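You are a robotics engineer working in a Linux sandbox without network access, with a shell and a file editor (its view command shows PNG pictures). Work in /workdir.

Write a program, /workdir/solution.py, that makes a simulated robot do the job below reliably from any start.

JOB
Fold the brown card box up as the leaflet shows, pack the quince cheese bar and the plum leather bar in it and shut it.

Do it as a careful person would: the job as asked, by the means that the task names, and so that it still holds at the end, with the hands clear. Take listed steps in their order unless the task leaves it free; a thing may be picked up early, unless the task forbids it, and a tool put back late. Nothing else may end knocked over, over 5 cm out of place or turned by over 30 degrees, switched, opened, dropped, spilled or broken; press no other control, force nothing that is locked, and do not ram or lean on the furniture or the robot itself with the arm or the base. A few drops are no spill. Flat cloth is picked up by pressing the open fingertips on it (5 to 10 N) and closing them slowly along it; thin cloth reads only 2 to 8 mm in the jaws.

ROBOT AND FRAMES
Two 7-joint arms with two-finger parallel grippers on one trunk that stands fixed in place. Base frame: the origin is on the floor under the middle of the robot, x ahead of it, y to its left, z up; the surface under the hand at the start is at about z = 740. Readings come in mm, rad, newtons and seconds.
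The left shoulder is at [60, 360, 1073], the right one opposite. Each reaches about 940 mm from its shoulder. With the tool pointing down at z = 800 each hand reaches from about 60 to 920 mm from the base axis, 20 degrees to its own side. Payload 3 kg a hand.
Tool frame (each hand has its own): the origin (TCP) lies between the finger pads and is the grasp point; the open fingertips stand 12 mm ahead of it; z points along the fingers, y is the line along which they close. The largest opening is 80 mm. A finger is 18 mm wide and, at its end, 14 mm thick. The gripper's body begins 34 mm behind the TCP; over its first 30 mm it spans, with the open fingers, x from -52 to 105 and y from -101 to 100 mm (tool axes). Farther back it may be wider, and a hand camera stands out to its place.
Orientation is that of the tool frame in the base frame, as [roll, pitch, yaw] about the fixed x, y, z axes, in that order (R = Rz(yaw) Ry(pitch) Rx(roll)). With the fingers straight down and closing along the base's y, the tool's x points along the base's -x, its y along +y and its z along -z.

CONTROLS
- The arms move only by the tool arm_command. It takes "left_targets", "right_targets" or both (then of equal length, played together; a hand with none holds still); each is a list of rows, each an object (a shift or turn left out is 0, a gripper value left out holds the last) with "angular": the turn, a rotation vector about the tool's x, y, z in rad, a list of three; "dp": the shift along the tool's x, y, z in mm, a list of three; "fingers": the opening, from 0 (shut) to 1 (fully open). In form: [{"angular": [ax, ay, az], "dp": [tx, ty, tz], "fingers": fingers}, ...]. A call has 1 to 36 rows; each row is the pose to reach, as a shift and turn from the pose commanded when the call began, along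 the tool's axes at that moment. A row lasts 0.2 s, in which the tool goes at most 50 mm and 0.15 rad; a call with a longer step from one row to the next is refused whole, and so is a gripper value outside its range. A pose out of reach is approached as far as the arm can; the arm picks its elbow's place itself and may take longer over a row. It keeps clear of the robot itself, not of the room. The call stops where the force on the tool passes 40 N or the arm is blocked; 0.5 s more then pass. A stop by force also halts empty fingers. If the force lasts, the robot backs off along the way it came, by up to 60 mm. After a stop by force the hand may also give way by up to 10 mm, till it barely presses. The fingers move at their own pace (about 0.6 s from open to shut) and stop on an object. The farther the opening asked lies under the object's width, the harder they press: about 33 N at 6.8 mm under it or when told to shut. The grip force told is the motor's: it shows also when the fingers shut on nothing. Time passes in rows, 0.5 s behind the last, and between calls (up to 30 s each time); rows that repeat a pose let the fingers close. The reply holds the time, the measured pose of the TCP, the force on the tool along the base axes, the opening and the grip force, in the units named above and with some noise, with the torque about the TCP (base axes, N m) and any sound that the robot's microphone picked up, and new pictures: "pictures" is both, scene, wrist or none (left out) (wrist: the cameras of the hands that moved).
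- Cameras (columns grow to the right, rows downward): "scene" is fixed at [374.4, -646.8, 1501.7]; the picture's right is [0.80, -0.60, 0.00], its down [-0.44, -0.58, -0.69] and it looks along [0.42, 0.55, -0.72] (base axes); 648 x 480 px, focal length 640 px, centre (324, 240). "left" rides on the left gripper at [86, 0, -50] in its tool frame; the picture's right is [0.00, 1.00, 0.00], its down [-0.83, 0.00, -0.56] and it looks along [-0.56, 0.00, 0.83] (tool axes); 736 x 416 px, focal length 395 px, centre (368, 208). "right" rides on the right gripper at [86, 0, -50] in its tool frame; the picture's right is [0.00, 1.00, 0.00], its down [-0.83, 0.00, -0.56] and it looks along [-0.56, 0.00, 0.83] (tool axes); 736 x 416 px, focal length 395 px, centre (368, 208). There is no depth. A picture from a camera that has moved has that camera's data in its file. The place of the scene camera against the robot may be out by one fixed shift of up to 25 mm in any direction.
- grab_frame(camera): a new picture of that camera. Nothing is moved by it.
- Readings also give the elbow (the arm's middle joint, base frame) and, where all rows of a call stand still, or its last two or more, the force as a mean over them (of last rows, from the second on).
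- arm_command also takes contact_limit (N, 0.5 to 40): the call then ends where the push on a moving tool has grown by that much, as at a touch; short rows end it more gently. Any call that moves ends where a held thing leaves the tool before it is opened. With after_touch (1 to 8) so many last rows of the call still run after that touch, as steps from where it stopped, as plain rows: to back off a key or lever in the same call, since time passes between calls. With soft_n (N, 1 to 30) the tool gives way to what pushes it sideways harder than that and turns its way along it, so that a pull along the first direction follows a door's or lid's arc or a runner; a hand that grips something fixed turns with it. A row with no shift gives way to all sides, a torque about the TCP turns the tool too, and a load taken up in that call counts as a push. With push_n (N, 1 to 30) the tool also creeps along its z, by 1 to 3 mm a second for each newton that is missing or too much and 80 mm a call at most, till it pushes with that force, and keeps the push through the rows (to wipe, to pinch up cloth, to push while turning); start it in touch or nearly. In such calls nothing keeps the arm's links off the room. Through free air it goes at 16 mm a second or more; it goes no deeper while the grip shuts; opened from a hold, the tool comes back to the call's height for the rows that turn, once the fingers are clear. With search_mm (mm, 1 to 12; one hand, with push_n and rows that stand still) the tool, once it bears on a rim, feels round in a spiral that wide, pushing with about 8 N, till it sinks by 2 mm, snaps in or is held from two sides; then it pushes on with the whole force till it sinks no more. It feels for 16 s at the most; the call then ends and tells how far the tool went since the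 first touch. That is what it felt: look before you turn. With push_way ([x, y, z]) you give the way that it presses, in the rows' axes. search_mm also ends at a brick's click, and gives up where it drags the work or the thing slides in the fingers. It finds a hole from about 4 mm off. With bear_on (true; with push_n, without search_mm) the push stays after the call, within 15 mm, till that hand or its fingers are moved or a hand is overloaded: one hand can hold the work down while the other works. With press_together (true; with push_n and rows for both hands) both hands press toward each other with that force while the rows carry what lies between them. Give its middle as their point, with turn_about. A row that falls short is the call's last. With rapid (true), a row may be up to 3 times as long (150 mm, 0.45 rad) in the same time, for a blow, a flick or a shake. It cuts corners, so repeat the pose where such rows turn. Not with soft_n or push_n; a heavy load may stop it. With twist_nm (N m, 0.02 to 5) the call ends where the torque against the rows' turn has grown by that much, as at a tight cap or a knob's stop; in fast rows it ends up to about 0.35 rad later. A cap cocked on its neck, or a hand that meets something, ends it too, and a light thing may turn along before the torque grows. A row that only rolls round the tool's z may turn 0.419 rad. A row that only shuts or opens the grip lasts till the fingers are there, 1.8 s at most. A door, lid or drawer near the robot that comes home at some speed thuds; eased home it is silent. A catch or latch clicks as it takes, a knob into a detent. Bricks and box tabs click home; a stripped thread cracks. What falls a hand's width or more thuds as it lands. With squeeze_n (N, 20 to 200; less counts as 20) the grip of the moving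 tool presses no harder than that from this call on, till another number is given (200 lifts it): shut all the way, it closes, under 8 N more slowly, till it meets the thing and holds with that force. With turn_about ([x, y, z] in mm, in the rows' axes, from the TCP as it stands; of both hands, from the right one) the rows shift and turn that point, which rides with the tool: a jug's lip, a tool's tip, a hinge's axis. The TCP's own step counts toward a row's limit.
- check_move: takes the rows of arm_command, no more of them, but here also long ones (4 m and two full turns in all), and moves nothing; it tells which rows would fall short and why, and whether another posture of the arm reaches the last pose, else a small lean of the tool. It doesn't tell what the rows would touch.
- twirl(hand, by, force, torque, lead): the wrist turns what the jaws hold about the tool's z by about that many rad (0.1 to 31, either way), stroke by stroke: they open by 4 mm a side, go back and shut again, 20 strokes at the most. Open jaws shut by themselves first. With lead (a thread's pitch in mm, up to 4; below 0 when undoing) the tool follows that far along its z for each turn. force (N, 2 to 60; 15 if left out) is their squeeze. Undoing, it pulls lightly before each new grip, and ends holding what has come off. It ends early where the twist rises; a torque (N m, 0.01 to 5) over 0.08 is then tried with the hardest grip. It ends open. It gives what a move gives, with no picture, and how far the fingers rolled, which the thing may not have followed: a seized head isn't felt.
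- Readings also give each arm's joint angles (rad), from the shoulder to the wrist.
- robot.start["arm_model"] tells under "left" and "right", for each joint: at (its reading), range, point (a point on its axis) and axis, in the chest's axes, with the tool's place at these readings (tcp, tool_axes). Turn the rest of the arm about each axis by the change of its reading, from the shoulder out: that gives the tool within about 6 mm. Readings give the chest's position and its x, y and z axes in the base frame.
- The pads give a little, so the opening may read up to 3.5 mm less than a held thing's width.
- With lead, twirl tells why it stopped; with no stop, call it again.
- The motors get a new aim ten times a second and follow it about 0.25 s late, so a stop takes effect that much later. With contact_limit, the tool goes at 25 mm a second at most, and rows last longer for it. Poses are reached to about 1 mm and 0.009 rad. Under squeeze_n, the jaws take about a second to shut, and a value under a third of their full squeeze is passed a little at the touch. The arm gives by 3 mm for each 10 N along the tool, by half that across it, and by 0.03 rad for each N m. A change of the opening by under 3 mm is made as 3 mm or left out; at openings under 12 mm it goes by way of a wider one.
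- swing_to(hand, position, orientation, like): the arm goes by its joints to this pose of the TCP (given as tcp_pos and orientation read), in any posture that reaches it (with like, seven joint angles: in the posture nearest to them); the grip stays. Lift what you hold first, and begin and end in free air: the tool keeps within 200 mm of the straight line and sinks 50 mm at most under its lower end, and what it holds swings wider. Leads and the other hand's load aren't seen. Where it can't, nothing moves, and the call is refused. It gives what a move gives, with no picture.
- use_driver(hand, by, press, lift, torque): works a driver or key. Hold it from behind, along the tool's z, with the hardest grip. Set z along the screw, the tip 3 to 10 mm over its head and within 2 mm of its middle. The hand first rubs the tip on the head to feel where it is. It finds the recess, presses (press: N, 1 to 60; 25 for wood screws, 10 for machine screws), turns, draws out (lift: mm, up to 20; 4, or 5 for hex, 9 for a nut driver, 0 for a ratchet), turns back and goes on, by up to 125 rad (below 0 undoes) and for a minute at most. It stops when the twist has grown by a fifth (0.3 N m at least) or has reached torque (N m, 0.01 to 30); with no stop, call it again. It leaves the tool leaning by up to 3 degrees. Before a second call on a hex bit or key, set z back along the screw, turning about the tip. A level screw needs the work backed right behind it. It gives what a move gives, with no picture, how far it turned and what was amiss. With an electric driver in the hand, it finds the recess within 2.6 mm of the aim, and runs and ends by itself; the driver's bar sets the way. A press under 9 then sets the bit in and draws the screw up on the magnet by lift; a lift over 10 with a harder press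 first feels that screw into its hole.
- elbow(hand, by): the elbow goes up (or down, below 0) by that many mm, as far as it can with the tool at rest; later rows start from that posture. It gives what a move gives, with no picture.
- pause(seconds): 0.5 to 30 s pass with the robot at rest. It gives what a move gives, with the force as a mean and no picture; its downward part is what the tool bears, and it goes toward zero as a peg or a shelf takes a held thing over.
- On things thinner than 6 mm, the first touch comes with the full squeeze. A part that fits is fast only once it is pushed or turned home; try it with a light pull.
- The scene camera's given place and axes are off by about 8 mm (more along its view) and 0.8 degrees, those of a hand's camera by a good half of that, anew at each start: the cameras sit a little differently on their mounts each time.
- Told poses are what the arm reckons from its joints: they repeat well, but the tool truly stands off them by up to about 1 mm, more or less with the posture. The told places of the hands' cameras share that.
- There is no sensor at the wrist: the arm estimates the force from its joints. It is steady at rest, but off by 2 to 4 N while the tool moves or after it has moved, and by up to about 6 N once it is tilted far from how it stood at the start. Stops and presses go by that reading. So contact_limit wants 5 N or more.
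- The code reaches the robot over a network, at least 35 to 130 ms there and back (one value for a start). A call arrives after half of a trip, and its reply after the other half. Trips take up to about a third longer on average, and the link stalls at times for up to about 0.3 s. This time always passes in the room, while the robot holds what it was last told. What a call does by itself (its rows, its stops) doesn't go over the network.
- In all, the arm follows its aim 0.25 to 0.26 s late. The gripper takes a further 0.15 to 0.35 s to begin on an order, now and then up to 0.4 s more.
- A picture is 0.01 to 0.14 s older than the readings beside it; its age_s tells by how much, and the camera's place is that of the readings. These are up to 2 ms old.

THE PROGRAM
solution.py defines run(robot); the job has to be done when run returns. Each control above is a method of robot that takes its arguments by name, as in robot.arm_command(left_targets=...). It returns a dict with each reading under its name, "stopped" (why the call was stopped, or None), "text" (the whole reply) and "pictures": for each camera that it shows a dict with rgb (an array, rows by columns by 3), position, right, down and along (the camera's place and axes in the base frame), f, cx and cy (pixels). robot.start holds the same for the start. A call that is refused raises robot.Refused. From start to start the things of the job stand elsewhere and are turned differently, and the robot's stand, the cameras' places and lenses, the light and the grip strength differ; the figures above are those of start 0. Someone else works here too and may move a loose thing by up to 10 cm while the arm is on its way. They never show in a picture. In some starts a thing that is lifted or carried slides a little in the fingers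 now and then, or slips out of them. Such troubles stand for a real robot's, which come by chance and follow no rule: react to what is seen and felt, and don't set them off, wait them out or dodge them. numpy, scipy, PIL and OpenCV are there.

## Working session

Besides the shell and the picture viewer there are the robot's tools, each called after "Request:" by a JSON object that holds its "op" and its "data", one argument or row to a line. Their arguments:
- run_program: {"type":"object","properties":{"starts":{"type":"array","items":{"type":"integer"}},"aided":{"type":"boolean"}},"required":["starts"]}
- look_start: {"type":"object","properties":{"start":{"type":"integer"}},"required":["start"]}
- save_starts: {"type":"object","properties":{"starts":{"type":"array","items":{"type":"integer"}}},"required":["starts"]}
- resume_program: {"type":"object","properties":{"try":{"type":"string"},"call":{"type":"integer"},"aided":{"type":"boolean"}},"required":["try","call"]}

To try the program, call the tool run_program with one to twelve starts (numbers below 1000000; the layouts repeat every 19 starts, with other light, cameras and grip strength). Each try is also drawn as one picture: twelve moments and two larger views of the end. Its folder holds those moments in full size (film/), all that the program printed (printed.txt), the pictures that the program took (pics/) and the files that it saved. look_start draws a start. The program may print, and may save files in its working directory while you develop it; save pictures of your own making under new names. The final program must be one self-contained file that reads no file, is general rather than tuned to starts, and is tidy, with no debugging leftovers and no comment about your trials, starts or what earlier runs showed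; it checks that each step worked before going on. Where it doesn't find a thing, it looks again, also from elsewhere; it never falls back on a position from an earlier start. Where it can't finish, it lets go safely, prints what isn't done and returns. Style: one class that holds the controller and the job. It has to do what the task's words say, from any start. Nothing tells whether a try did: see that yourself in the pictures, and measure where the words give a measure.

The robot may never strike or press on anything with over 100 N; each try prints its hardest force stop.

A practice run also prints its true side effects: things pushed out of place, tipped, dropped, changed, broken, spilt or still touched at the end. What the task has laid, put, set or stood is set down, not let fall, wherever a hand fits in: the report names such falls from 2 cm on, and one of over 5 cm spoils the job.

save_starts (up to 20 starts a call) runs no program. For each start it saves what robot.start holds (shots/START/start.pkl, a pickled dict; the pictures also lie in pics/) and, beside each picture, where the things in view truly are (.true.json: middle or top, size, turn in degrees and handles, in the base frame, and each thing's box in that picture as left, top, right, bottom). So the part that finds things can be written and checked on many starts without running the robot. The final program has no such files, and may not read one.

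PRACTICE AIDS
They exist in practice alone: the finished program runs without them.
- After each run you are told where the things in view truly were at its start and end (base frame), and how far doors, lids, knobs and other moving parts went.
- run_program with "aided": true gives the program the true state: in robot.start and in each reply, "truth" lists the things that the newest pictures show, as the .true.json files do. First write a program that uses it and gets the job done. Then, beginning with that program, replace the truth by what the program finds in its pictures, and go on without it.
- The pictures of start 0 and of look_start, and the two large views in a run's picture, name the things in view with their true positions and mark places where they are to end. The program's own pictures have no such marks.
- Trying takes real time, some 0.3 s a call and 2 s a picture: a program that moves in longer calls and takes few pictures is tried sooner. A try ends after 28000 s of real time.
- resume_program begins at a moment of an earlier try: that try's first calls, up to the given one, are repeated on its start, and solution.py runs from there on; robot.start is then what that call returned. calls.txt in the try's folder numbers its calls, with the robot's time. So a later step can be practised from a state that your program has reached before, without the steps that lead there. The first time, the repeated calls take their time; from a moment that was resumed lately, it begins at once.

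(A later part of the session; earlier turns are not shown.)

```bash
cd /workdir && for s in 6 7 15; do echo == $s; grep -B3 -A8 "!! .*stopped" runs/042_start$s/trace.txt | sed -E 's/ (front|top|inner)=[0-9-]+//g'| cut -c1-170 | head -13; done; echo; grep -h -E "s[-+]=1[0-9][0-9]|w[-+]=1[0-9][0-9]" runs/042_start*/trace.txt | grep -E " o(1[0-9]|2[0-9])\." | sed -E 's/ (front|top|inner|flap|back|lid)=[0-9-]+//g; s/ e[-+][-+]=(8|9)[0-9]//g' | cut -c1-140
```

```text
== 6
ok c87 t184 a side bent | s+=50
  look 88 r t184 sh0.94 (88 -182 179.0) s+=51 err x0.2 y-0.4 yaw-0.0 s+0.9
    c89 t187 r[522, -180, 767] o79.6 F[0, 0, -1] s-=80 s+=50 box[610.0, -182.0, 742.0, -1.0]
  !! 90 stopped in row 7 (right hand): the force on the tool passed its limit at 40 N (the readings are from after the stop); the commanded pose is now the measured one
    c90 t189 r[529, -180, 765] o64.2 F[1, 0, -1] s-=80 s+=50 box[622.0, -181.0, 741.0, 0.0]
    c91 t191 r[544, -180, 824] o69.9 F[1, -2, -2] s-=80 s+=50 box[626.0, -181.0, 742.0, 0.0]
    c92 t193 r[579, -286, 970] o79.8 F[0, -1, -2] s-=80 s+=50 box[626.0, -181.0, 742.0, 0.0]
  look 93 r t193 sh0.91 (104 -181 179.7) s+=51 err x0.1 y-0.1 yaw-0.3 s+0.7
    c94 t196 r[513, -130, 769] o33.8 F[0, -2, 0] s-=80 s+=50 box[626.0, -181.0, 742.0, 0.0]
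    c95 t197 r[513, -130, 769] o2.9 F[0, -2, 0] s-=80 s+=50 box[627.0, -181.0, 742.0, 0.0]
    c96 t199 r[495, -130, 769] o2.9 F[1, -4, 0] s-=80 s+=51 box[608.0, -180.0, 742.0, 0.0]
    c97 t200 r[496, -130, 769] o33.8 F[1, -3, 1] s-=80 s+=50 box[609.0, -180.0, 742.0, 0.0]
--
== 7
ok c83 t173 a side bent | s+=50
  look 84 r t173 sh0.95 (91 -180 179.7) s+=51 err x1.3 y-1.1 yaw-0.3 s+0.7
    c85 t176 r[525, -180, 767] o79.8 F[-1, -2, -2] s-=81 s+=50 box[612.0, -179.0, 742.0, 0.0]
  !! 86 stopped in row 17 (right hand): the force on the tool passed its limit at 40 N (the readings are from after the stop); the commanded pose is now the measured one
    c86 t180 r[556, -179, 766] o23.9 F[-2, -2, 0] s-=81 s+=97 box[637.0, -176.0, 742.0, 2.0]
    c87 t182 r[584, -179, 818] o40.0 F[-1, -2, -2] s-=81 s+=67 box[656.0, -175.0, 742.0, 4.0]
    c88 t184 r[583, -284, 970] o79.9 F[0, 0, -1] s-=81 s+=67 box[656.0, -175.0, 742.0, 4.0]
  look 89 r t184 sh0.83 (135 -175 -176.2) s+=67 err x1.4 y-0.3 yaw-0.2 s+0.6
    c90 t186 r[635, -282, 970] o79.9 F[2, -1, -2] s-=81 s+=67 box[656.0, -175.0, 742.0, 4.0]
  look 91 r t186 sh0.96 (135 -176 -176.2) s+=68 err x1.3 y-0.5 yaw-0.2 s+0.7
    c92 t189 r[549, -132, 775] o33.7 F[1, -1, 0] s-=81 s+=67 box[656.0, -175.0, 742.0, 4.0]
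    c93 t190 r[548, -132, 775] o2.8 F[2, -2, -1] s-=81 s+=67 box[657.0, -175.0, 742.0, 4.0]
== 15
ok c344 t627 a wing bent | w+=50
  look 345 l t627 sh0.76 (87 -130 -179.7) w+=47 err x-0.1 y-3.3 yaw0.3 w+-3.0
    c346 t631 l[523, 101, 767] o79.6 F[-1, 0, 0] e--=83 s-=89 back=4 e-+=90 flap=46 e+-=84 s+=91 e++=90 w+=50 box[608.0, -127.0, 744.0, 0.0]
  !! 347 stopped in row 10 (left hand): the force on the tool passed its limit at 40 N (the readings are from after the stop); the commanded pose is now the measured one
    c347 t633 l[539, 100, 769] o52.1 F[0, 0, 2] e--=83 s-=89 back=2 e-+=90 flap=46 e+-=84 s+=91 e++=90 w+=64 box[612.0, -130.0, 745.0, -2.0]
    c348 t635 l[562, 100, 824] o58.1 F[1, 0, 0] e--=83 s-=89 back=4 e-+=90 flap=46 e+-=84 s+=91 e++=90 w+=50 box[614.0, -131.0, 741.0, -3.0]
    c349 t637 l[576, 206, 969] o80.0 F[2, 2, 1] e--=83 s-=89 back=4 e-+=90 flap=46 e+-=84 s+=91 e++=90 w+=50 box[614.0, -131.0, 741.0, -3.0]
  look 350 l t637 sh0.76 (94 -133 177.4) w+=47 err x0.6 y-1.5 yaw0.4 w+-2.8
    c351 t640 l[542, 103, 767] o80.0 F[1, 0, 1] e--=83 s-=89 back=3 e-+=90 flap=46 e+-=84 s+=91 e++=90 w+=50 box[614.0, -130.0, 743.0, -3.0]
    c352 t644 l[579, 101, 761] o11.6 F[-9, 3, 19] e--=83 s-=89 back=3 e-+=90 flap=46 e+-=84 s+=91 e++=90 w+=161 box[614.0, -131.0, 746.0, -3.0]
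    c353 t650  e--=83 s-=89 back=3 e-+=90 flap=46 e+-=84 s+=91 e++=90 w+=161 box[614.0, -131.0, 746.0, -3.0]
    c354 t653 l[548, 103, 823] o67.6 F[0, -1, 0] e--=83 s-=89 back=3 e-+=90 flap=46 e+-=84 s+=91 e++=90 w+=95 box[617.0, -131.0, 741.0, -3.0]

    c58 t117 r[606, -156, 765] o24.1 F[-8, -2, 20] s-=135 box[665.0, -153.0, 741.0, -177.0]
    c80 t170 r[598, -181, 764] o24.1 F[-10, -3, 24] s-=79 s+=135 box[658.0, -180.0, 741.0, -1.0]
    c64 t128 r[559, -157, 764] o24.4 F[-8, -3, 21] s-=137 e--=-5 e-+=-5 box[616.0, -154.0, 741.0, -179.0]
    c86 t182 r[549, -186, 764] o24.4 F[-8, -2, 24] s-=80 s+=137 e+-=-4 e++=-4 box[607.0, -183.0, 741.0, -1.0]
    c66 t127 r[559, -159, 765] o25.3 F[-8, 1, 20] e--=-4 s-=137 e-+=-4 box[616.0, -161.0, 741.0, -179.0]
    c88 t179 r[554, -182, 765] o24.8 F[-8, 2, 20] s-=80 e+-=-3 s+=136 e++=-3 box[612.0, -181.0, 741.0, 0.0]
    c352 t644 l[579, 101, 761] o11.6 F[-9, 3, 19] s-=89 s+=91 w+=161 box[614.0, -131.0, 746.0, -3.0]
    c375 t701 r[559, -145, 762] o11.4 F[-11, 0, 21] s-=89 w-=160 s+=91 w+=95 box[609.0, 82.0, 747.0, 180.0]
    c52 t98 r[613, -160, 764] o24.6 F[-6, -1, 20] e--=-2 s-=136 e-+=-2 box[672.0, -160.0, 741.0, -179.0]
    c74 t152 r[601, -178, 764] o22.7 F[-7, -4, 20] s-=80 s+=110 box[675.0, -180.0, 741.0, -1.0]
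    c87 t180 r[601, -180, 764] o25.1 F[-8, -6, 22] s-=79 s+=135 box[660.0, -179.0, 741.0, 0.0]
    c266 t521 l[613, 101, 761] o10.8 F[-10, 3, 16] s-=89 s+=92 w+=162 box[658.0, -126.0, 747.0, 0.0]
    c289 t578 r[605, -142, 762] o11.3 F[-7, -2, 17] s-=90 w-=158 s+=92 w+=95 box[661.0, 83.0, 747.0, 179.0]
    c60 t110 r[558, -162, 764] o22.8 F[-8, -2, 20] s-=110 box[631.0, -167.0, 741.0, 175.0]
    c73 t138 r[552, -159, 764] o23.6 F[-7, -5, 19] s-=118 box[620.0, -159.0, 741.0, 180.0]
    c86 t165 r[550, -160, 764] o24.7 F[-8, -3, 20] e-+=-2 e--=-2 s-=135 box[609.0, -159.0, 741.0, 180.0]
    c116 t227 r[552, -180, 764] o24.3 F[-7, -7, 22] s-=80 s+=135 box[612.0, -179.0, 741.0, -1.0]
    c68 t136 r[562, -162, 765] o24.7 F[-5, -2, 16] e--=-4 s-=137 e-+=-4 box[619.0, -166.0, 741.0, 177.0]
    c102 t211 r[555, -180, 765] o24.7 F[-7, 0, 16] s-=80 e+-=-5 s+=137 e++=-5 box[612.0, -180.0, 741.0, 0.0]
    c64 t127 r[560, -159, 765] o24.5 F[-8, -2, 20] e--=-6 s-=138 e-+=-7 box[616.0, -159.0, 741.0, -179.0]
    c100 t203 r[554, -180, 765] o24.8 F[-9, -4, 20] s-=81 e+-=-8 s+=139 e++=-8 box[610.0, -178.0, 741.0, 0.0]
```

```bash
cd /workdir && ls && wc -l src/*.py && cat src/a_head.py src/b_move.py
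```

```text
build.sh
dev
pics
runs
shots
solution.py
src
src_041
start0
  123 src/a_head.py
  145 src/b_move.py
  148 src/c_see.py
  138 src/d_find.py
  234 src/e_fold.py
  235 src/f_pack.py
    4 src/z_run.py
 1027 total
"""Folds a roll-end mailer box from its flat blank, packs two fruit bars in it and shuts it.

Box frame: the origin lies under the middle of the box's bottom, y points to the front wall.
Lengths are in mm, angles in degrees. A pose is (TCP position, tool axes, opening or None).
"""
import itertools
import math
import re

import cv2
import numpy as np
from scipy.optimize import least_squares
from scipy.spatial.transform import Rotation

X, Y, Z = np.eye(3)
DOWN = np.diag([-1., 1., -1.])
TABLE = 740.
SIDE = {'left': 1, 'right': -1}
OTHER = {'left': 'right', 'right': 'left'}
BARS = ('quince cheese bar', 'plum leather bar')


def vec(*values):
    return np.array(values, float)


def unit(v):
    return v / np.linalg.norm(v)


def sin(angle):
    return math.sin(math.radians(angle))


def cos(angle):
    return math.cos(math.radians(angle))


def wrap(angle, period=360):
    return (angle + period / 2) % period - period / 2


def spin(axis, angle):
    return cv2.Rodrigues(axis * math.radians(angle))[0]


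def axes(z, x):
    z = unit(z)
    x = unit(x - z * (x @ z))
    return np.column_stack([x, np.cross(z, x), z])


def blank():
    """The panels, parents first: (parent, point on the crease, way out from it, flat outline)."""
    def strip(parent, way, half):
        return parent, vec(0, half[0][1], 1.5), way * Y, half + [(-x, y) for x, y in half[::-1]]

    def flank(parent, s, half):
        return parent, vec(s * half[0][0], 0, 1.5), s * X, [(s * x, y) for x, y in half]

    panels = {
        'base': strip(None, 0, [(91.5, -86.5), (91.5, 86.5)]),
        'front': strip('base', 1, [(92.7, 86.5), (92.7, 134.6)]),
        'top': strip('front', 1, [(88.3, 134.6), (88.3, 141.2)]),
        'inner': strip('top', 1, [(88, 141.2), (85.5, 186.3), (67, 186.3), (66, 190), (35, 190), (34, 186.3)]),
        'back': strip('base', -1, [(91, -86.5), (91, -134.7)]),
        'lid': strip('back', -1, [(87, -134.7), (87, -297.6)]),
        'flap': strip('lid', -1, [(82, -297.6), (70.5, -336.5)])}
    for s in (-1, 1):
        panels['side', s] = flank('base', s, [(91.5, -83.2), (139, -83.2), (139, 83.2), (91.5, 83.2)])
        panels['wing', s] = flank('lid', s, [(87, -141), (100, -145), (111, -154), (120, -167), (126.7, -184),
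                                             (126.7, -275), (87, -290)])
        for e, tip in ((1, 141.5), (-1, 137.5)):
            outline = [(93.5, 83.2), (93.5, tip), (127.3, tip), (137.3, tip - 20), (137.3, 83.2)]
            panels['ear', s, e] = ('side', s), vec(0, e * 83.2, 1.5), e * Y, [(s * x, e * y) for x, y in outline]
    return panels


def rim_samples():
    """Points along all outlines: their panel's number, their flat place and their direction."""
    rows = []
    for number, (_, _, _, outline) in enumerate(PANELS.values()):
        corners = np.array(outline, float)
        for a, b in zip(corners, np.roll(corners, -1, 0)):
            count = int(np.linalg.norm(b - a) / 5)
            rows += [(number, *(a + (b - a) * (k + .5) / count), 0, *unit(b - a), 0) for k in range(count)]
    rows = np.array(rows)
    return rows[:, 0].astype(int), rows[:, 1:4], rows[:, 4:]


PANELS = blank()
RIM_PANEL, RIM_POINT, RIM_WAY = rim_samples()


def unfold(box):
    """Turn and shift that take each flat panel to its place in the base frame."""
    placed = {'base': (spin(Z, box['yaw']), vec(box['x'], box['y'], TABLE))}
    for name, (parent, hinge, out, _) in PANELS.items():
        if parent:
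            turn, shift = placed[parent]
            fold = spin(vec(out[1], -out[0], 0), box.get(name, 0))
            placed[name] = turn @ fold, shift + turn @ (hinge - fold @ hinge)
    return placed


def carried(box, numbers, points):
    """Where these flat points of these panels are in the base frame."""
    turns, shifts = map(np.array, zip(*unfold(box).values()))
    return np.einsum('nij,nj->ni', turns[numbers], points) + shifts[numbers]


def sample(image, pixels):
    pixels = pixels.astype(np.float32)
    return cv2.remap(image, pixels[..., 0], pixels[..., 1], cv2.INTER_LINEAR)


class Hitch(Exception):
    """A move or a grip did not go as planned; the step is tried again."""


class Stuck(Exception):
    """The job cannot go on."""


class BoxPacker:
    def __init__(self, robot):
        self.robot, self.reply = robot, robot.start
        self.aim = {hand: self.measured(hand) for hand in SIDE}
        self.state = {}         # the box's x, y and yaw, its creases' angles, the cameras' mounting errors
        self.card_warmth = {hand: .11 for hand in SIDE}
        self.edge = self.table_end = None
        self.bars = {}          # x, y and yaw of each bar when it was last seen
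        self.clicks = 0

    # ------------------------------------------------------------------ moving

    def measured(self, hand):
        return (vec(*self.reply[hand + '_tcp_pos']),
                Rotation.from_euler('xyz', self.reply[hand + '_orientation']).as_matrix())

    def opening(self, hand):
        return self.reply[hand + '_opening']

    def wait(self, seconds):
        self.reply = self.robot.pause(seconds=seconds)

    def move(self, hand, *poses, stride=45, **options):
        """Takes the hand through these poses in straight lines."""
        rows, (start, start_turn) = [], self.aim[hand]
        for position, turn, opening in poses:
            swing = Rotation.from_matrix(start_turn.T @ turn).as_rotvec()
            count = math.ceil(max(np.linalg.norm(position - start) / stride, np.linalg.norm(swing) / .145, 1))
            rows += [(start + (position - start) * k / count,
                      start_turn @ Rotation.from_rotvec(swing * k / count).as_matrix(), opening)
                     for k in range(1, count + 1)]
            start, start_turn = position, turn
        while rows:
            rows = rows[self.send(hand, rows[:36], options):]
        if np.linalg.norm(self.measured(hand)[0] - start) > 12:
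            self.aim[hand] = self.measured(hand)
            raise Hitch(f'the {hand} hand fell short')

    def send(self, hand, rows, options):
        """One call of the arm; tells how many of the rows are done."""
        start, start_turn = self.aim[hand]
        targets = [{'dp': (start_turn.T @ (position - start)).tolist(),
                    'angular': Rotation.from_matrix(start_turn.T @ turn).as_rotvec().tolist(),
                    **({} if opening is None else {'fingers': min(max(opening / 80, 0), 1)})}
                   for position, turn, opening in rows]
        try:
            self.reply = self.robot.arm_command(**{hand + '_targets': targets}, **options)
        except self.robot.Refused as refusal:
            raise Hitch(f'a move of the {hand} hand was refused: {refusal}')
        self.clicks += self.reply['text'].count('click')
        stopped = self.reply['stopped']
        if not stopped:
            self.aim[hand] = rows[-1][:2]
            return len(rows)
        self.aim[hand] = self.measured(hand)
        row = re.search(r'row (\d+)', stopped)
        if row and 'left the tool' in stopped and 'squeeze_n' not in options:
            return int(row[1]) - 1
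        raise Hitch(f'the {hand} hand was stopped: {stopped}')

    @staticmethod
    def lean_and_heading(hand, turn):
        """Splits a tool orientation; the heading is counted within the range of that hand's wrist."""
        axis = np.cross(-Z, turn[:, 2])
        size = np.linalg.norm(axis)
        lean = axis / max(size, 1e-9) * math.atan2(size, -turn[2, 2])
        x = Rotation.from_rotvec(-lean).apply(turn[:, 0])
        middle = -65 * SIDE[hand]
        return lean, wrap(math.degrees(math.atan2(-x[1], -x[0])) - middle) + middle

    def over(self, hand, pose, clear):
        """The way to a pose: up to that height over the table, across, and down."""
        (start, start_turn), (end, end_turn, opening) = self.aim[hand], pose
        start, end = (vec(*p[:2], max(p[2], TABLE + clear)) for p in (start, end))
        (lean, heading), (end_lean, end_heading) = (self.lean_and_heading(hand, t) for t in (start_turn, end_turn))
        swing = np.linalg.norm(end_lean - lean) + math.radians(abs(end_heading - heading))
        count = math.ceil(max(np.linalg.norm(end - start) / 44, swing / .14, 1))
        way = [(start, start_turn, None)]
        for t in np.linspace(0, 1, count + 1)[1:]:
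            turn = Rotation.from_rotvec(lean + (end_lean - lean) * t).as_matrix()
            way.append((start + (end - start) * t, turn @ spin(Z, heading + (end_heading - heading) * t) @ DOWN, opening))
        return way + [pose]

    def hover(self, hand, position, camera_side):
        """Brings the open hand to rest, pointing down, high over the table."""
        pose = position, axes(-Z, camera_side), 80
        here, turn = self.aim[hand]
        if np.linalg.norm(here - position) > 12 or abs(turn - pose[1]).max() > .06 or self.opening(hand) < 78:
            self.move(hand, *self.over(hand, pose, 170), pose)
            self.aim[hand] = self.measured(hand)

    def rest(self, hand):
        self.hover(hand, vec(540, 420 * SIDE[hand], TABLE + 260), Y * SIDE[hand])

    def raised(self, hand, by, opening=None):
        position, turn = self.aim[hand]
        return position + Z * by, turn, opening

    def withdraw(self):
        """Both hands let go and draw back along their fingers."""
        for hand in SIDE:
            position, turn = self.aim[hand]
            if position[2] < TABLE + 220:
                try:
                    opened = position, turn, max(self.opening(hand) + 6, 40)
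                    back = 60 if turn[2, 2] < -.25 else 22
                    self.move(hand, opened, opened, opened, (position - back * turn[:, 2], turn, None))
                except Hitch as trouble:
                    print('While letting go,', trouble)

    def press(self, hand, pose, clear):
        """Comes down on the card, gently, with a pose that lies a few mm inside it."""
        self.move(hand, *self.over(hand, (pose[0] + 13 * Z, *pose[1:]), clear))
        self.move(hand, pose, pose, stride=3)

    def pinch(self, hand, pose, thickness=3):
        """Shuts the fingers at this pose and makes sure that they hold card."""
        self.move(hand, (*pose[:2], 0), squeeze_n=200)
        self.check_pinch(hand, thickness)

    def check_pinch(self, hand, thickness=3):
        if not -2 < self.opening(hand) - thickness < 3:
            raise Hitch(f'the {hand} hand has no hold of the card')

    @staticmethod
    def reach(hand, point):
        """The level line from that hand's shoulder to a point."""
        return vec(point[0] - 60, point[1] - 360 * SIDE[hand], 0)

    # ------------------------------------------------------------------ poses on the box

    def at(self, point, fingers, camera_side, opening=None, panel='base', angles=None):
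        """The pose with the fingertips at a point of a panel, all given as on the flat blank."""
        turn, shift = unfold({key: self.state[key] for key in ('x', 'y', 'yaw')} | (angles or {}))[panel]
        tool = turn @ axes(fingers, camera_side)
        return shift + turn @ vec(*point) - 12 * tool[:, 2], tool, opening

    def own_end(self, hand):
        """1 if the box's front is on that hand's side, -1 if its lid is."""
        return SIDE[hand] * (1 if cos(self.state['yaw']) > 0 else -1)

    def near_side(self):
        """The sign of the box's x on the side next to the robot."""
        return -self.own_end('left')
```

```bash
cd /workdir && cat src/e_fold.py
```

```text
    # ------------------------------------------------------------------ placing the box

    def standing_sides(self):
        return [s for s in (self.near_side(), -self.near_side()) if self.state.get(('side', s), 0) > 40]

    def is_at(self, inset, y, yaw, slack):
        askew = slack / 2 if self.state.get(('side', -1), 0) > 60 else 14
        return (abs(self.state['x'] - self.edge - inset) < slack and abs(self.state['y'] - y) < 25
                and abs(wrap(self.state['yaw'] - yaw)) < askew)

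    def bring(self, hand, inset, y, yaw, _):
        """Takes the box to this distance from the table's edge, this y and this yaw (0 or -180)."""
        goal = {'x': self.edge + inset, 'y': y, 'yaw': yaw}
        if standing := self.standing_sides():
            self.carry(hand, standing, goal)
        else:
            self.drag(hand, goal)
        self.state.update(goal)

    def drag(self, hand, goal):
        """Slides the flat blank under the open fingertips. They slip, and it turns only while it travels."""
        start, turn, _ = self.at((0, -30, -4), -Z, self.own_end(hand) * Y)
        end = start + (vec(goal['x'], goal['y'] - 30, start[2]) - start) / .87
        angle, direct = wrap(goal['yaw'] - self.state['yaw']), np.linalg.norm(end - start)
        detour = np.clip(4 * abs(angle) - direct / 2, 0, 90)
        gone = np.cumsum([direct, detour, detour])
        self.press(hand, (start, turn, 80), 60)
        self.move(hand, *[(point, spin(Z, 2.2 * angle * share) @ turn, None)
                          for point, share in zip((end, end - detour * Y, end), gone / gone[-1])], stride=10)
        self.move(hand, self.raised(hand, 30))

    def carry(self, hand, standing, goal):
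        """Slides the box by a side wall. In a half turn its short end passes on the far side."""
        turn = goal['yaw'] + 90 - wrap(self.state['yaw'] + 90)
        s, camera_side = standing[0], self.own_end(hand) * Y
        if abs(turn) > 50:
            s, camera_side = min(standing), -Y
        wall = 'side', s
        angle = self.state[wall]

        def pose(opening, height=24, angle=angle):
            return self.at((s * (91.5 + height), -50, 1.5), -s * X, camera_side, opening, wall, {wall: angle})

        self.move(hand, *self.over(hand, pose(34, 75), 90), pose(34))
        self.pinch(hand, pose(0))
        grip, tool, _ = pose(0, angle=max(angle, min(angle + 7, 88)))
        pivot = self.at((0, -70, 0), -Z, Y)[0]
        self.state.update(goal)
        shift = self.at((0, -70, 0), -Z, Y)[0] - pivot
        way = [(grip, tool, 0)]
        for t in np.linspace(0, 1, 4 + int(abs(turn) / 8))[1:]:
            swung = spin(Z, turn * t)
            bulge = vec(-50, -35, 0) * abs(turn) / 180 * math.sqrt(abs(sin(180 * t))) + 2 * Z * (t < 1)
            way.append((pivot + shift * t + bulge + swung @ (grip - pivot), swung @ tool, 0))
        self.move(hand, *way, pose(0))
        self.move(hand, pose(34))
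        self.move(hand, pose(34, 75))

    def hold(self, hand, y, top):
        """Presses the box onto the table at this y, where its card is that high."""
        self.look_unmoved(hand)
        self.press(hand, self.at((0, y, top - 5), -Z, self.own_end(hand) * Y, 50), 110)

    def look_unmoved(self, hand, back=215, slack=8):
        x, y, yaw = (self.state[key] for key in ('x', 'y', 'yaw'))
        view = self.look(hand, back)
        if math.hypot(self.state['x'] - x, self.state['y'] - y) > slack or abs(wrap(self.state['yaw'] - yaw)) > slack / 2:
            raise Hitch('the box has moved')
        return view

    # ------------------------------------------------------------------ folding

    def bend_up(self, hand, name, y, grip):
        """Takes a side or wing that overhangs the table's edge and bends it up."""
        _, hinge, out, _ = PANELS[name]

        def pose(angle, opening, radius=grip):
            return self.at(hinge + y * Y + out * radius, -out, self.own_end(hand) * Y, opening, name, {name: angle})

        self.move(hand, *self.over(hand, pose(90, 50, 90), 90), pose(55, 50, 75), pose(20, 50, 58), pose(20, 50))
        self.pinch(hand, pose(20, 0))
        self.move(hand, *[pose(angle, 0) for angle in np.linspace(20, 103, 11)[1:]])
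        self.move(hand, pose(80, 0), pose(62, 0), pose(60, 40), pose(60, 40), pose(70, 60, 70))
        self.state[name] = 52

    def press_over(self, hand, name, y, narrowest):
        """One finger pins the card while the other folds a bent side or wing far over, so that it stays up."""
        _, hinge, out, _ = PANELS[name]

        def fork(lean, opening, height=-8):
            span = 14 + opening / 2
            point = hinge + y * Y + out * (span * cos(lean) - 54) + Z * (1.5 + height + span * sin(lean))
            return self.at(point, out * sin(lean) - Z * cos(lean), self.own_end(hand) * Y, opening)

        closing = [fork(min(12 + 2.5 * k, 27), opening) for k, opening in enumerate(np.linspace(76, narrowest, 14))]
        self.move(hand, *self.over(hand, fork(10, 80, 55), 90), fork(10, 80, 3))
        self.move(hand, fork(10, 80, -2), fork(10, 80), fork(10, 80), *closing)
        self.wait(6)
        self.move(hand, *closing[-3:2:-2], fork(17, 68, 5), fork(10, 68, 60))
        self.state[name] = 81 if name[0] == 'side' else 93

    def open_ears(self, view, e):
        """The ears at that end that do not stand in yet."""
        ears = [('ear', s, e) for s in (self.near_side(), -self.near_side())]
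        self.state.update({ear: self.ear_angle(view, ear) for ear in ears})
        return [ear for ear in ears if self.state[ear] < 78]

    def fold_ears(self, hand, e):
        self.hold(OTHER[hand], -180 if e > 0 else 170, 3)
        for ear in self.open_ears(self.look_unmoved(hand), e):
            s, start = ear[1], self.state[ear]

            def pose(angle, opening, up=0):
                return self.at((s * (119.5 + up), e * 125, 1.5), -s * X, e * Y, opening, ear, {('side', s): 83, ear: angle})

            self.move(hand, *self.over(hand, pose(start, 40, 40), 90), pose(start, 40))
            self.pinch(hand, pose(start, 0))
            self.move(hand, *[pose(angle, 0) for angle in np.arange(147, start, -8)[::-1]])
            self.wait(3)
            self.move(hand, *[pose(angle, 0) for angle in range(138, 89, -8)], pose(90, 30), pose(90, 30, 45))
            self.state[ear] = 83
        self.move(OTHER[hand], self.raised(OTHER[hand], 60))

    def lift(self, hand, name, x, y, highest, rest):
        """Takes a flat panel by its end beside the table's edge, with the hand level, and swings it up."""
        out, camera_side = self.near_side() * X, self.own_end(hand) * Y
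        tips = x * out + vec(0, y, 1.5)

        def pose(angle, opening, back=0):
            return self.at(tips + back * out, -out, camera_side, opening, name, {name: angle})

        way_in = [self.at(tips + 24 * out + up * Z, -out * sin(tilt) - Z * cos(tilt), camera_side, 36)
                  for tilt, up in ((0, 130), (45, 90), (80, 50))]
        self.move(hand, *self.over(hand, way_in[0], 130), *way_in[1:], pose(0, 36, 24), pose(0, 36, 24), pose(0, 36))
        self.pinch(hand, pose(0, 0))
        self.move(hand, *[pose(angle, 0) for angle in np.arange(highest, 0, -8)[::-1]])
        self.check_pinch(hand)
        self.wait(2)
        self.move(hand, *[pose(angle, 0) for angle in np.arange(rest, highest, 8)[::-1]], pose(rest, 20))
        self.move(hand, pose(rest, 20, 24), pose(rest, 20, 24), *way_in[::-1])
        self.state[name] = rest

    def crease_back(self):
        """Tips the tray onto its back wall, which folds that wall up, and sets it down again."""
        hand, hinge = 'left', PANELS['back'][1]

        def pose(angle, opening, up=0):
            tipped = spin(X, angle)
            return self.at(hinge + tipped @ (vec(0, 83.2, 24 + up) - hinge), tipped @ -Z, self.near_side() * X, opening)

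        self.move(hand, *self.over(hand, pose(0, 40, 50), 100), pose(0, 40))
        self.pinch(hand, pose(0, 0), thickness=9.5)
        arc = [pose(angle, 0) for angle in np.linspace(0, 92, 13)]
        self.move(hand, *arc[1:])
        self.wait(1)
        self.move(hand, *arc[-2::-1])
        self.move(hand, *[pose(0, 40)] * 3, pose(0, 40, 60))
        self.state['back'] = 30

    def lay_lid_down(self):
        """Presses the lid back onto the table, where its wings and its flap are folded."""
        start = self.state['back'] + 12

        def pose(angle, up):
            point = vec(0, -86.5 - 100 * cos(angle), 100 * sin(angle) + up)
            return self.at(point, -Z, Y, 50)

        self.hold('right', 83, 52)
        self.move('left', *self.over('left', pose(start, 20), 220))
        self.move('left', *[pose(angle, 5) for angle in np.linspace(start, 0, 8)], stride=8)
        self.move('left', pose(0, -1), pose(0, -1), stride=3)
        self.wait(4)
        self.move('left', pose(0, 130))
        self.move('right', self.raised('right', 60))
        self.state['back'] = 0

    def pin_sides(self, hand):
        """Pins the bottom with the fingertips. The palm then bears on the back ears, which sets the sides upright."""
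        self.look_unmoved(hand)
        position, turn, _ = self.at((0, -72, -1), vec(0, sin(10), -cos(10)), -Y)
        self.press(hand, (position, turn, 20), 100)
        self.state.update({('side', s): 89 for s in (-1, 1)})

    def roll_front(self):
        """Pushes the front wall up, rolls it over the ears and squeezes it flat."""
        hand, self.clicks = 'right', 0

        def jaws(corner, opening, lean, shut=False):
            """corner: y and z of the inner finger's pad corner."""
            y, z = corner + vec(cos(lean), -sin(lean)) * opening / 2
            return self.at((0, y, z), vec(0, -sin(lean), -cos(lean)), self.near_side() * X, 0 if shut else opening)

        def knuckle(corner):
            return jaws(corner + 14 * vec(cos(20), -sin(20)), 50, 20)

        def on_front(angle, radius=88):
            return knuckle(vec(86.5, 1.5) + radius * vec(cos(angle), sin(angle)) + 1.5 * vec(sin(angle), -cos(angle)))

        def on_inner(angle, radius):
            top = min(.8 * angle, 90)
            corner = vec(86.5, 49.6) + 6.6 * vec(-sin(top), cos(top))
            corner += radius * vec(-sin(angle), cos(angle)) + 1.5 * vec(cos(angle), sin(angle))
            lean = np.interp(angle, (100, 150), (20, 0))
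            return knuckle(corner) if angle <= 70 else jaws(corner, min(50, (88 - corner[0]) / cos(lean)), lean)

        def squeeze(lean, opening, z=14):
            return jaws(vec(88, z) - opening * vec(cos(lean), -sin(lean)), opening, lean, shut=True)

        self.pin_sides('left')
        self.look_unmoved(hand)
        start = max(self.state['front'], 22)
        self.move(hand, *self.over(hand, on_front(start - 3, 125), 120))
        self.move(hand, knuckle(vec(86.5 + 125 * cos(start), 85 * sin(start))),
                  *[on_front(angle) for angle in np.linspace(start, 90, 9)])
        for stage in (((10, 36), (20, 36), (30, 36), (45, 36), (60, 37), (70, 38), (80, 34), (90, 34)),
                      ((100, 35), (110, 37), (120, 39), (130, 42), (140, 44), (148, 44)), ((157, 40), (165, 38))):
            self.move(hand, *[on_inner(*point) for point in stage], stride=8)
        for lean, opening in ((0, 18), (4, 16), (8, 14), (12, 12), (6, 11), (0, 10)) * 2:
            self.move(hand, squeeze(lean, opening))
            if lean == 0 and self.opening(hand) < 10.5:
                break
        for z in (3, 0, -3):
            position, turn, _ = squeeze(0, 10, z)
            self.move(hand, self.raised(hand, 0, 13))
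            self.move(hand, (position, turn, 13), stride=3)
            self.move(hand, (position, turn, 0))
            if self.clicks > 1:
                break
        self.move(hand, (*squeeze(0, 10, 6)[:2], 40))
        self.move(hand, self.raised(hand, 120))
        self.move('left', self.raised('left', 70))
        self.state.update(front=90, top=82, inner=97)
        self.state.update({('ear', s, 1): 90 for s in (-1, 1)})
```

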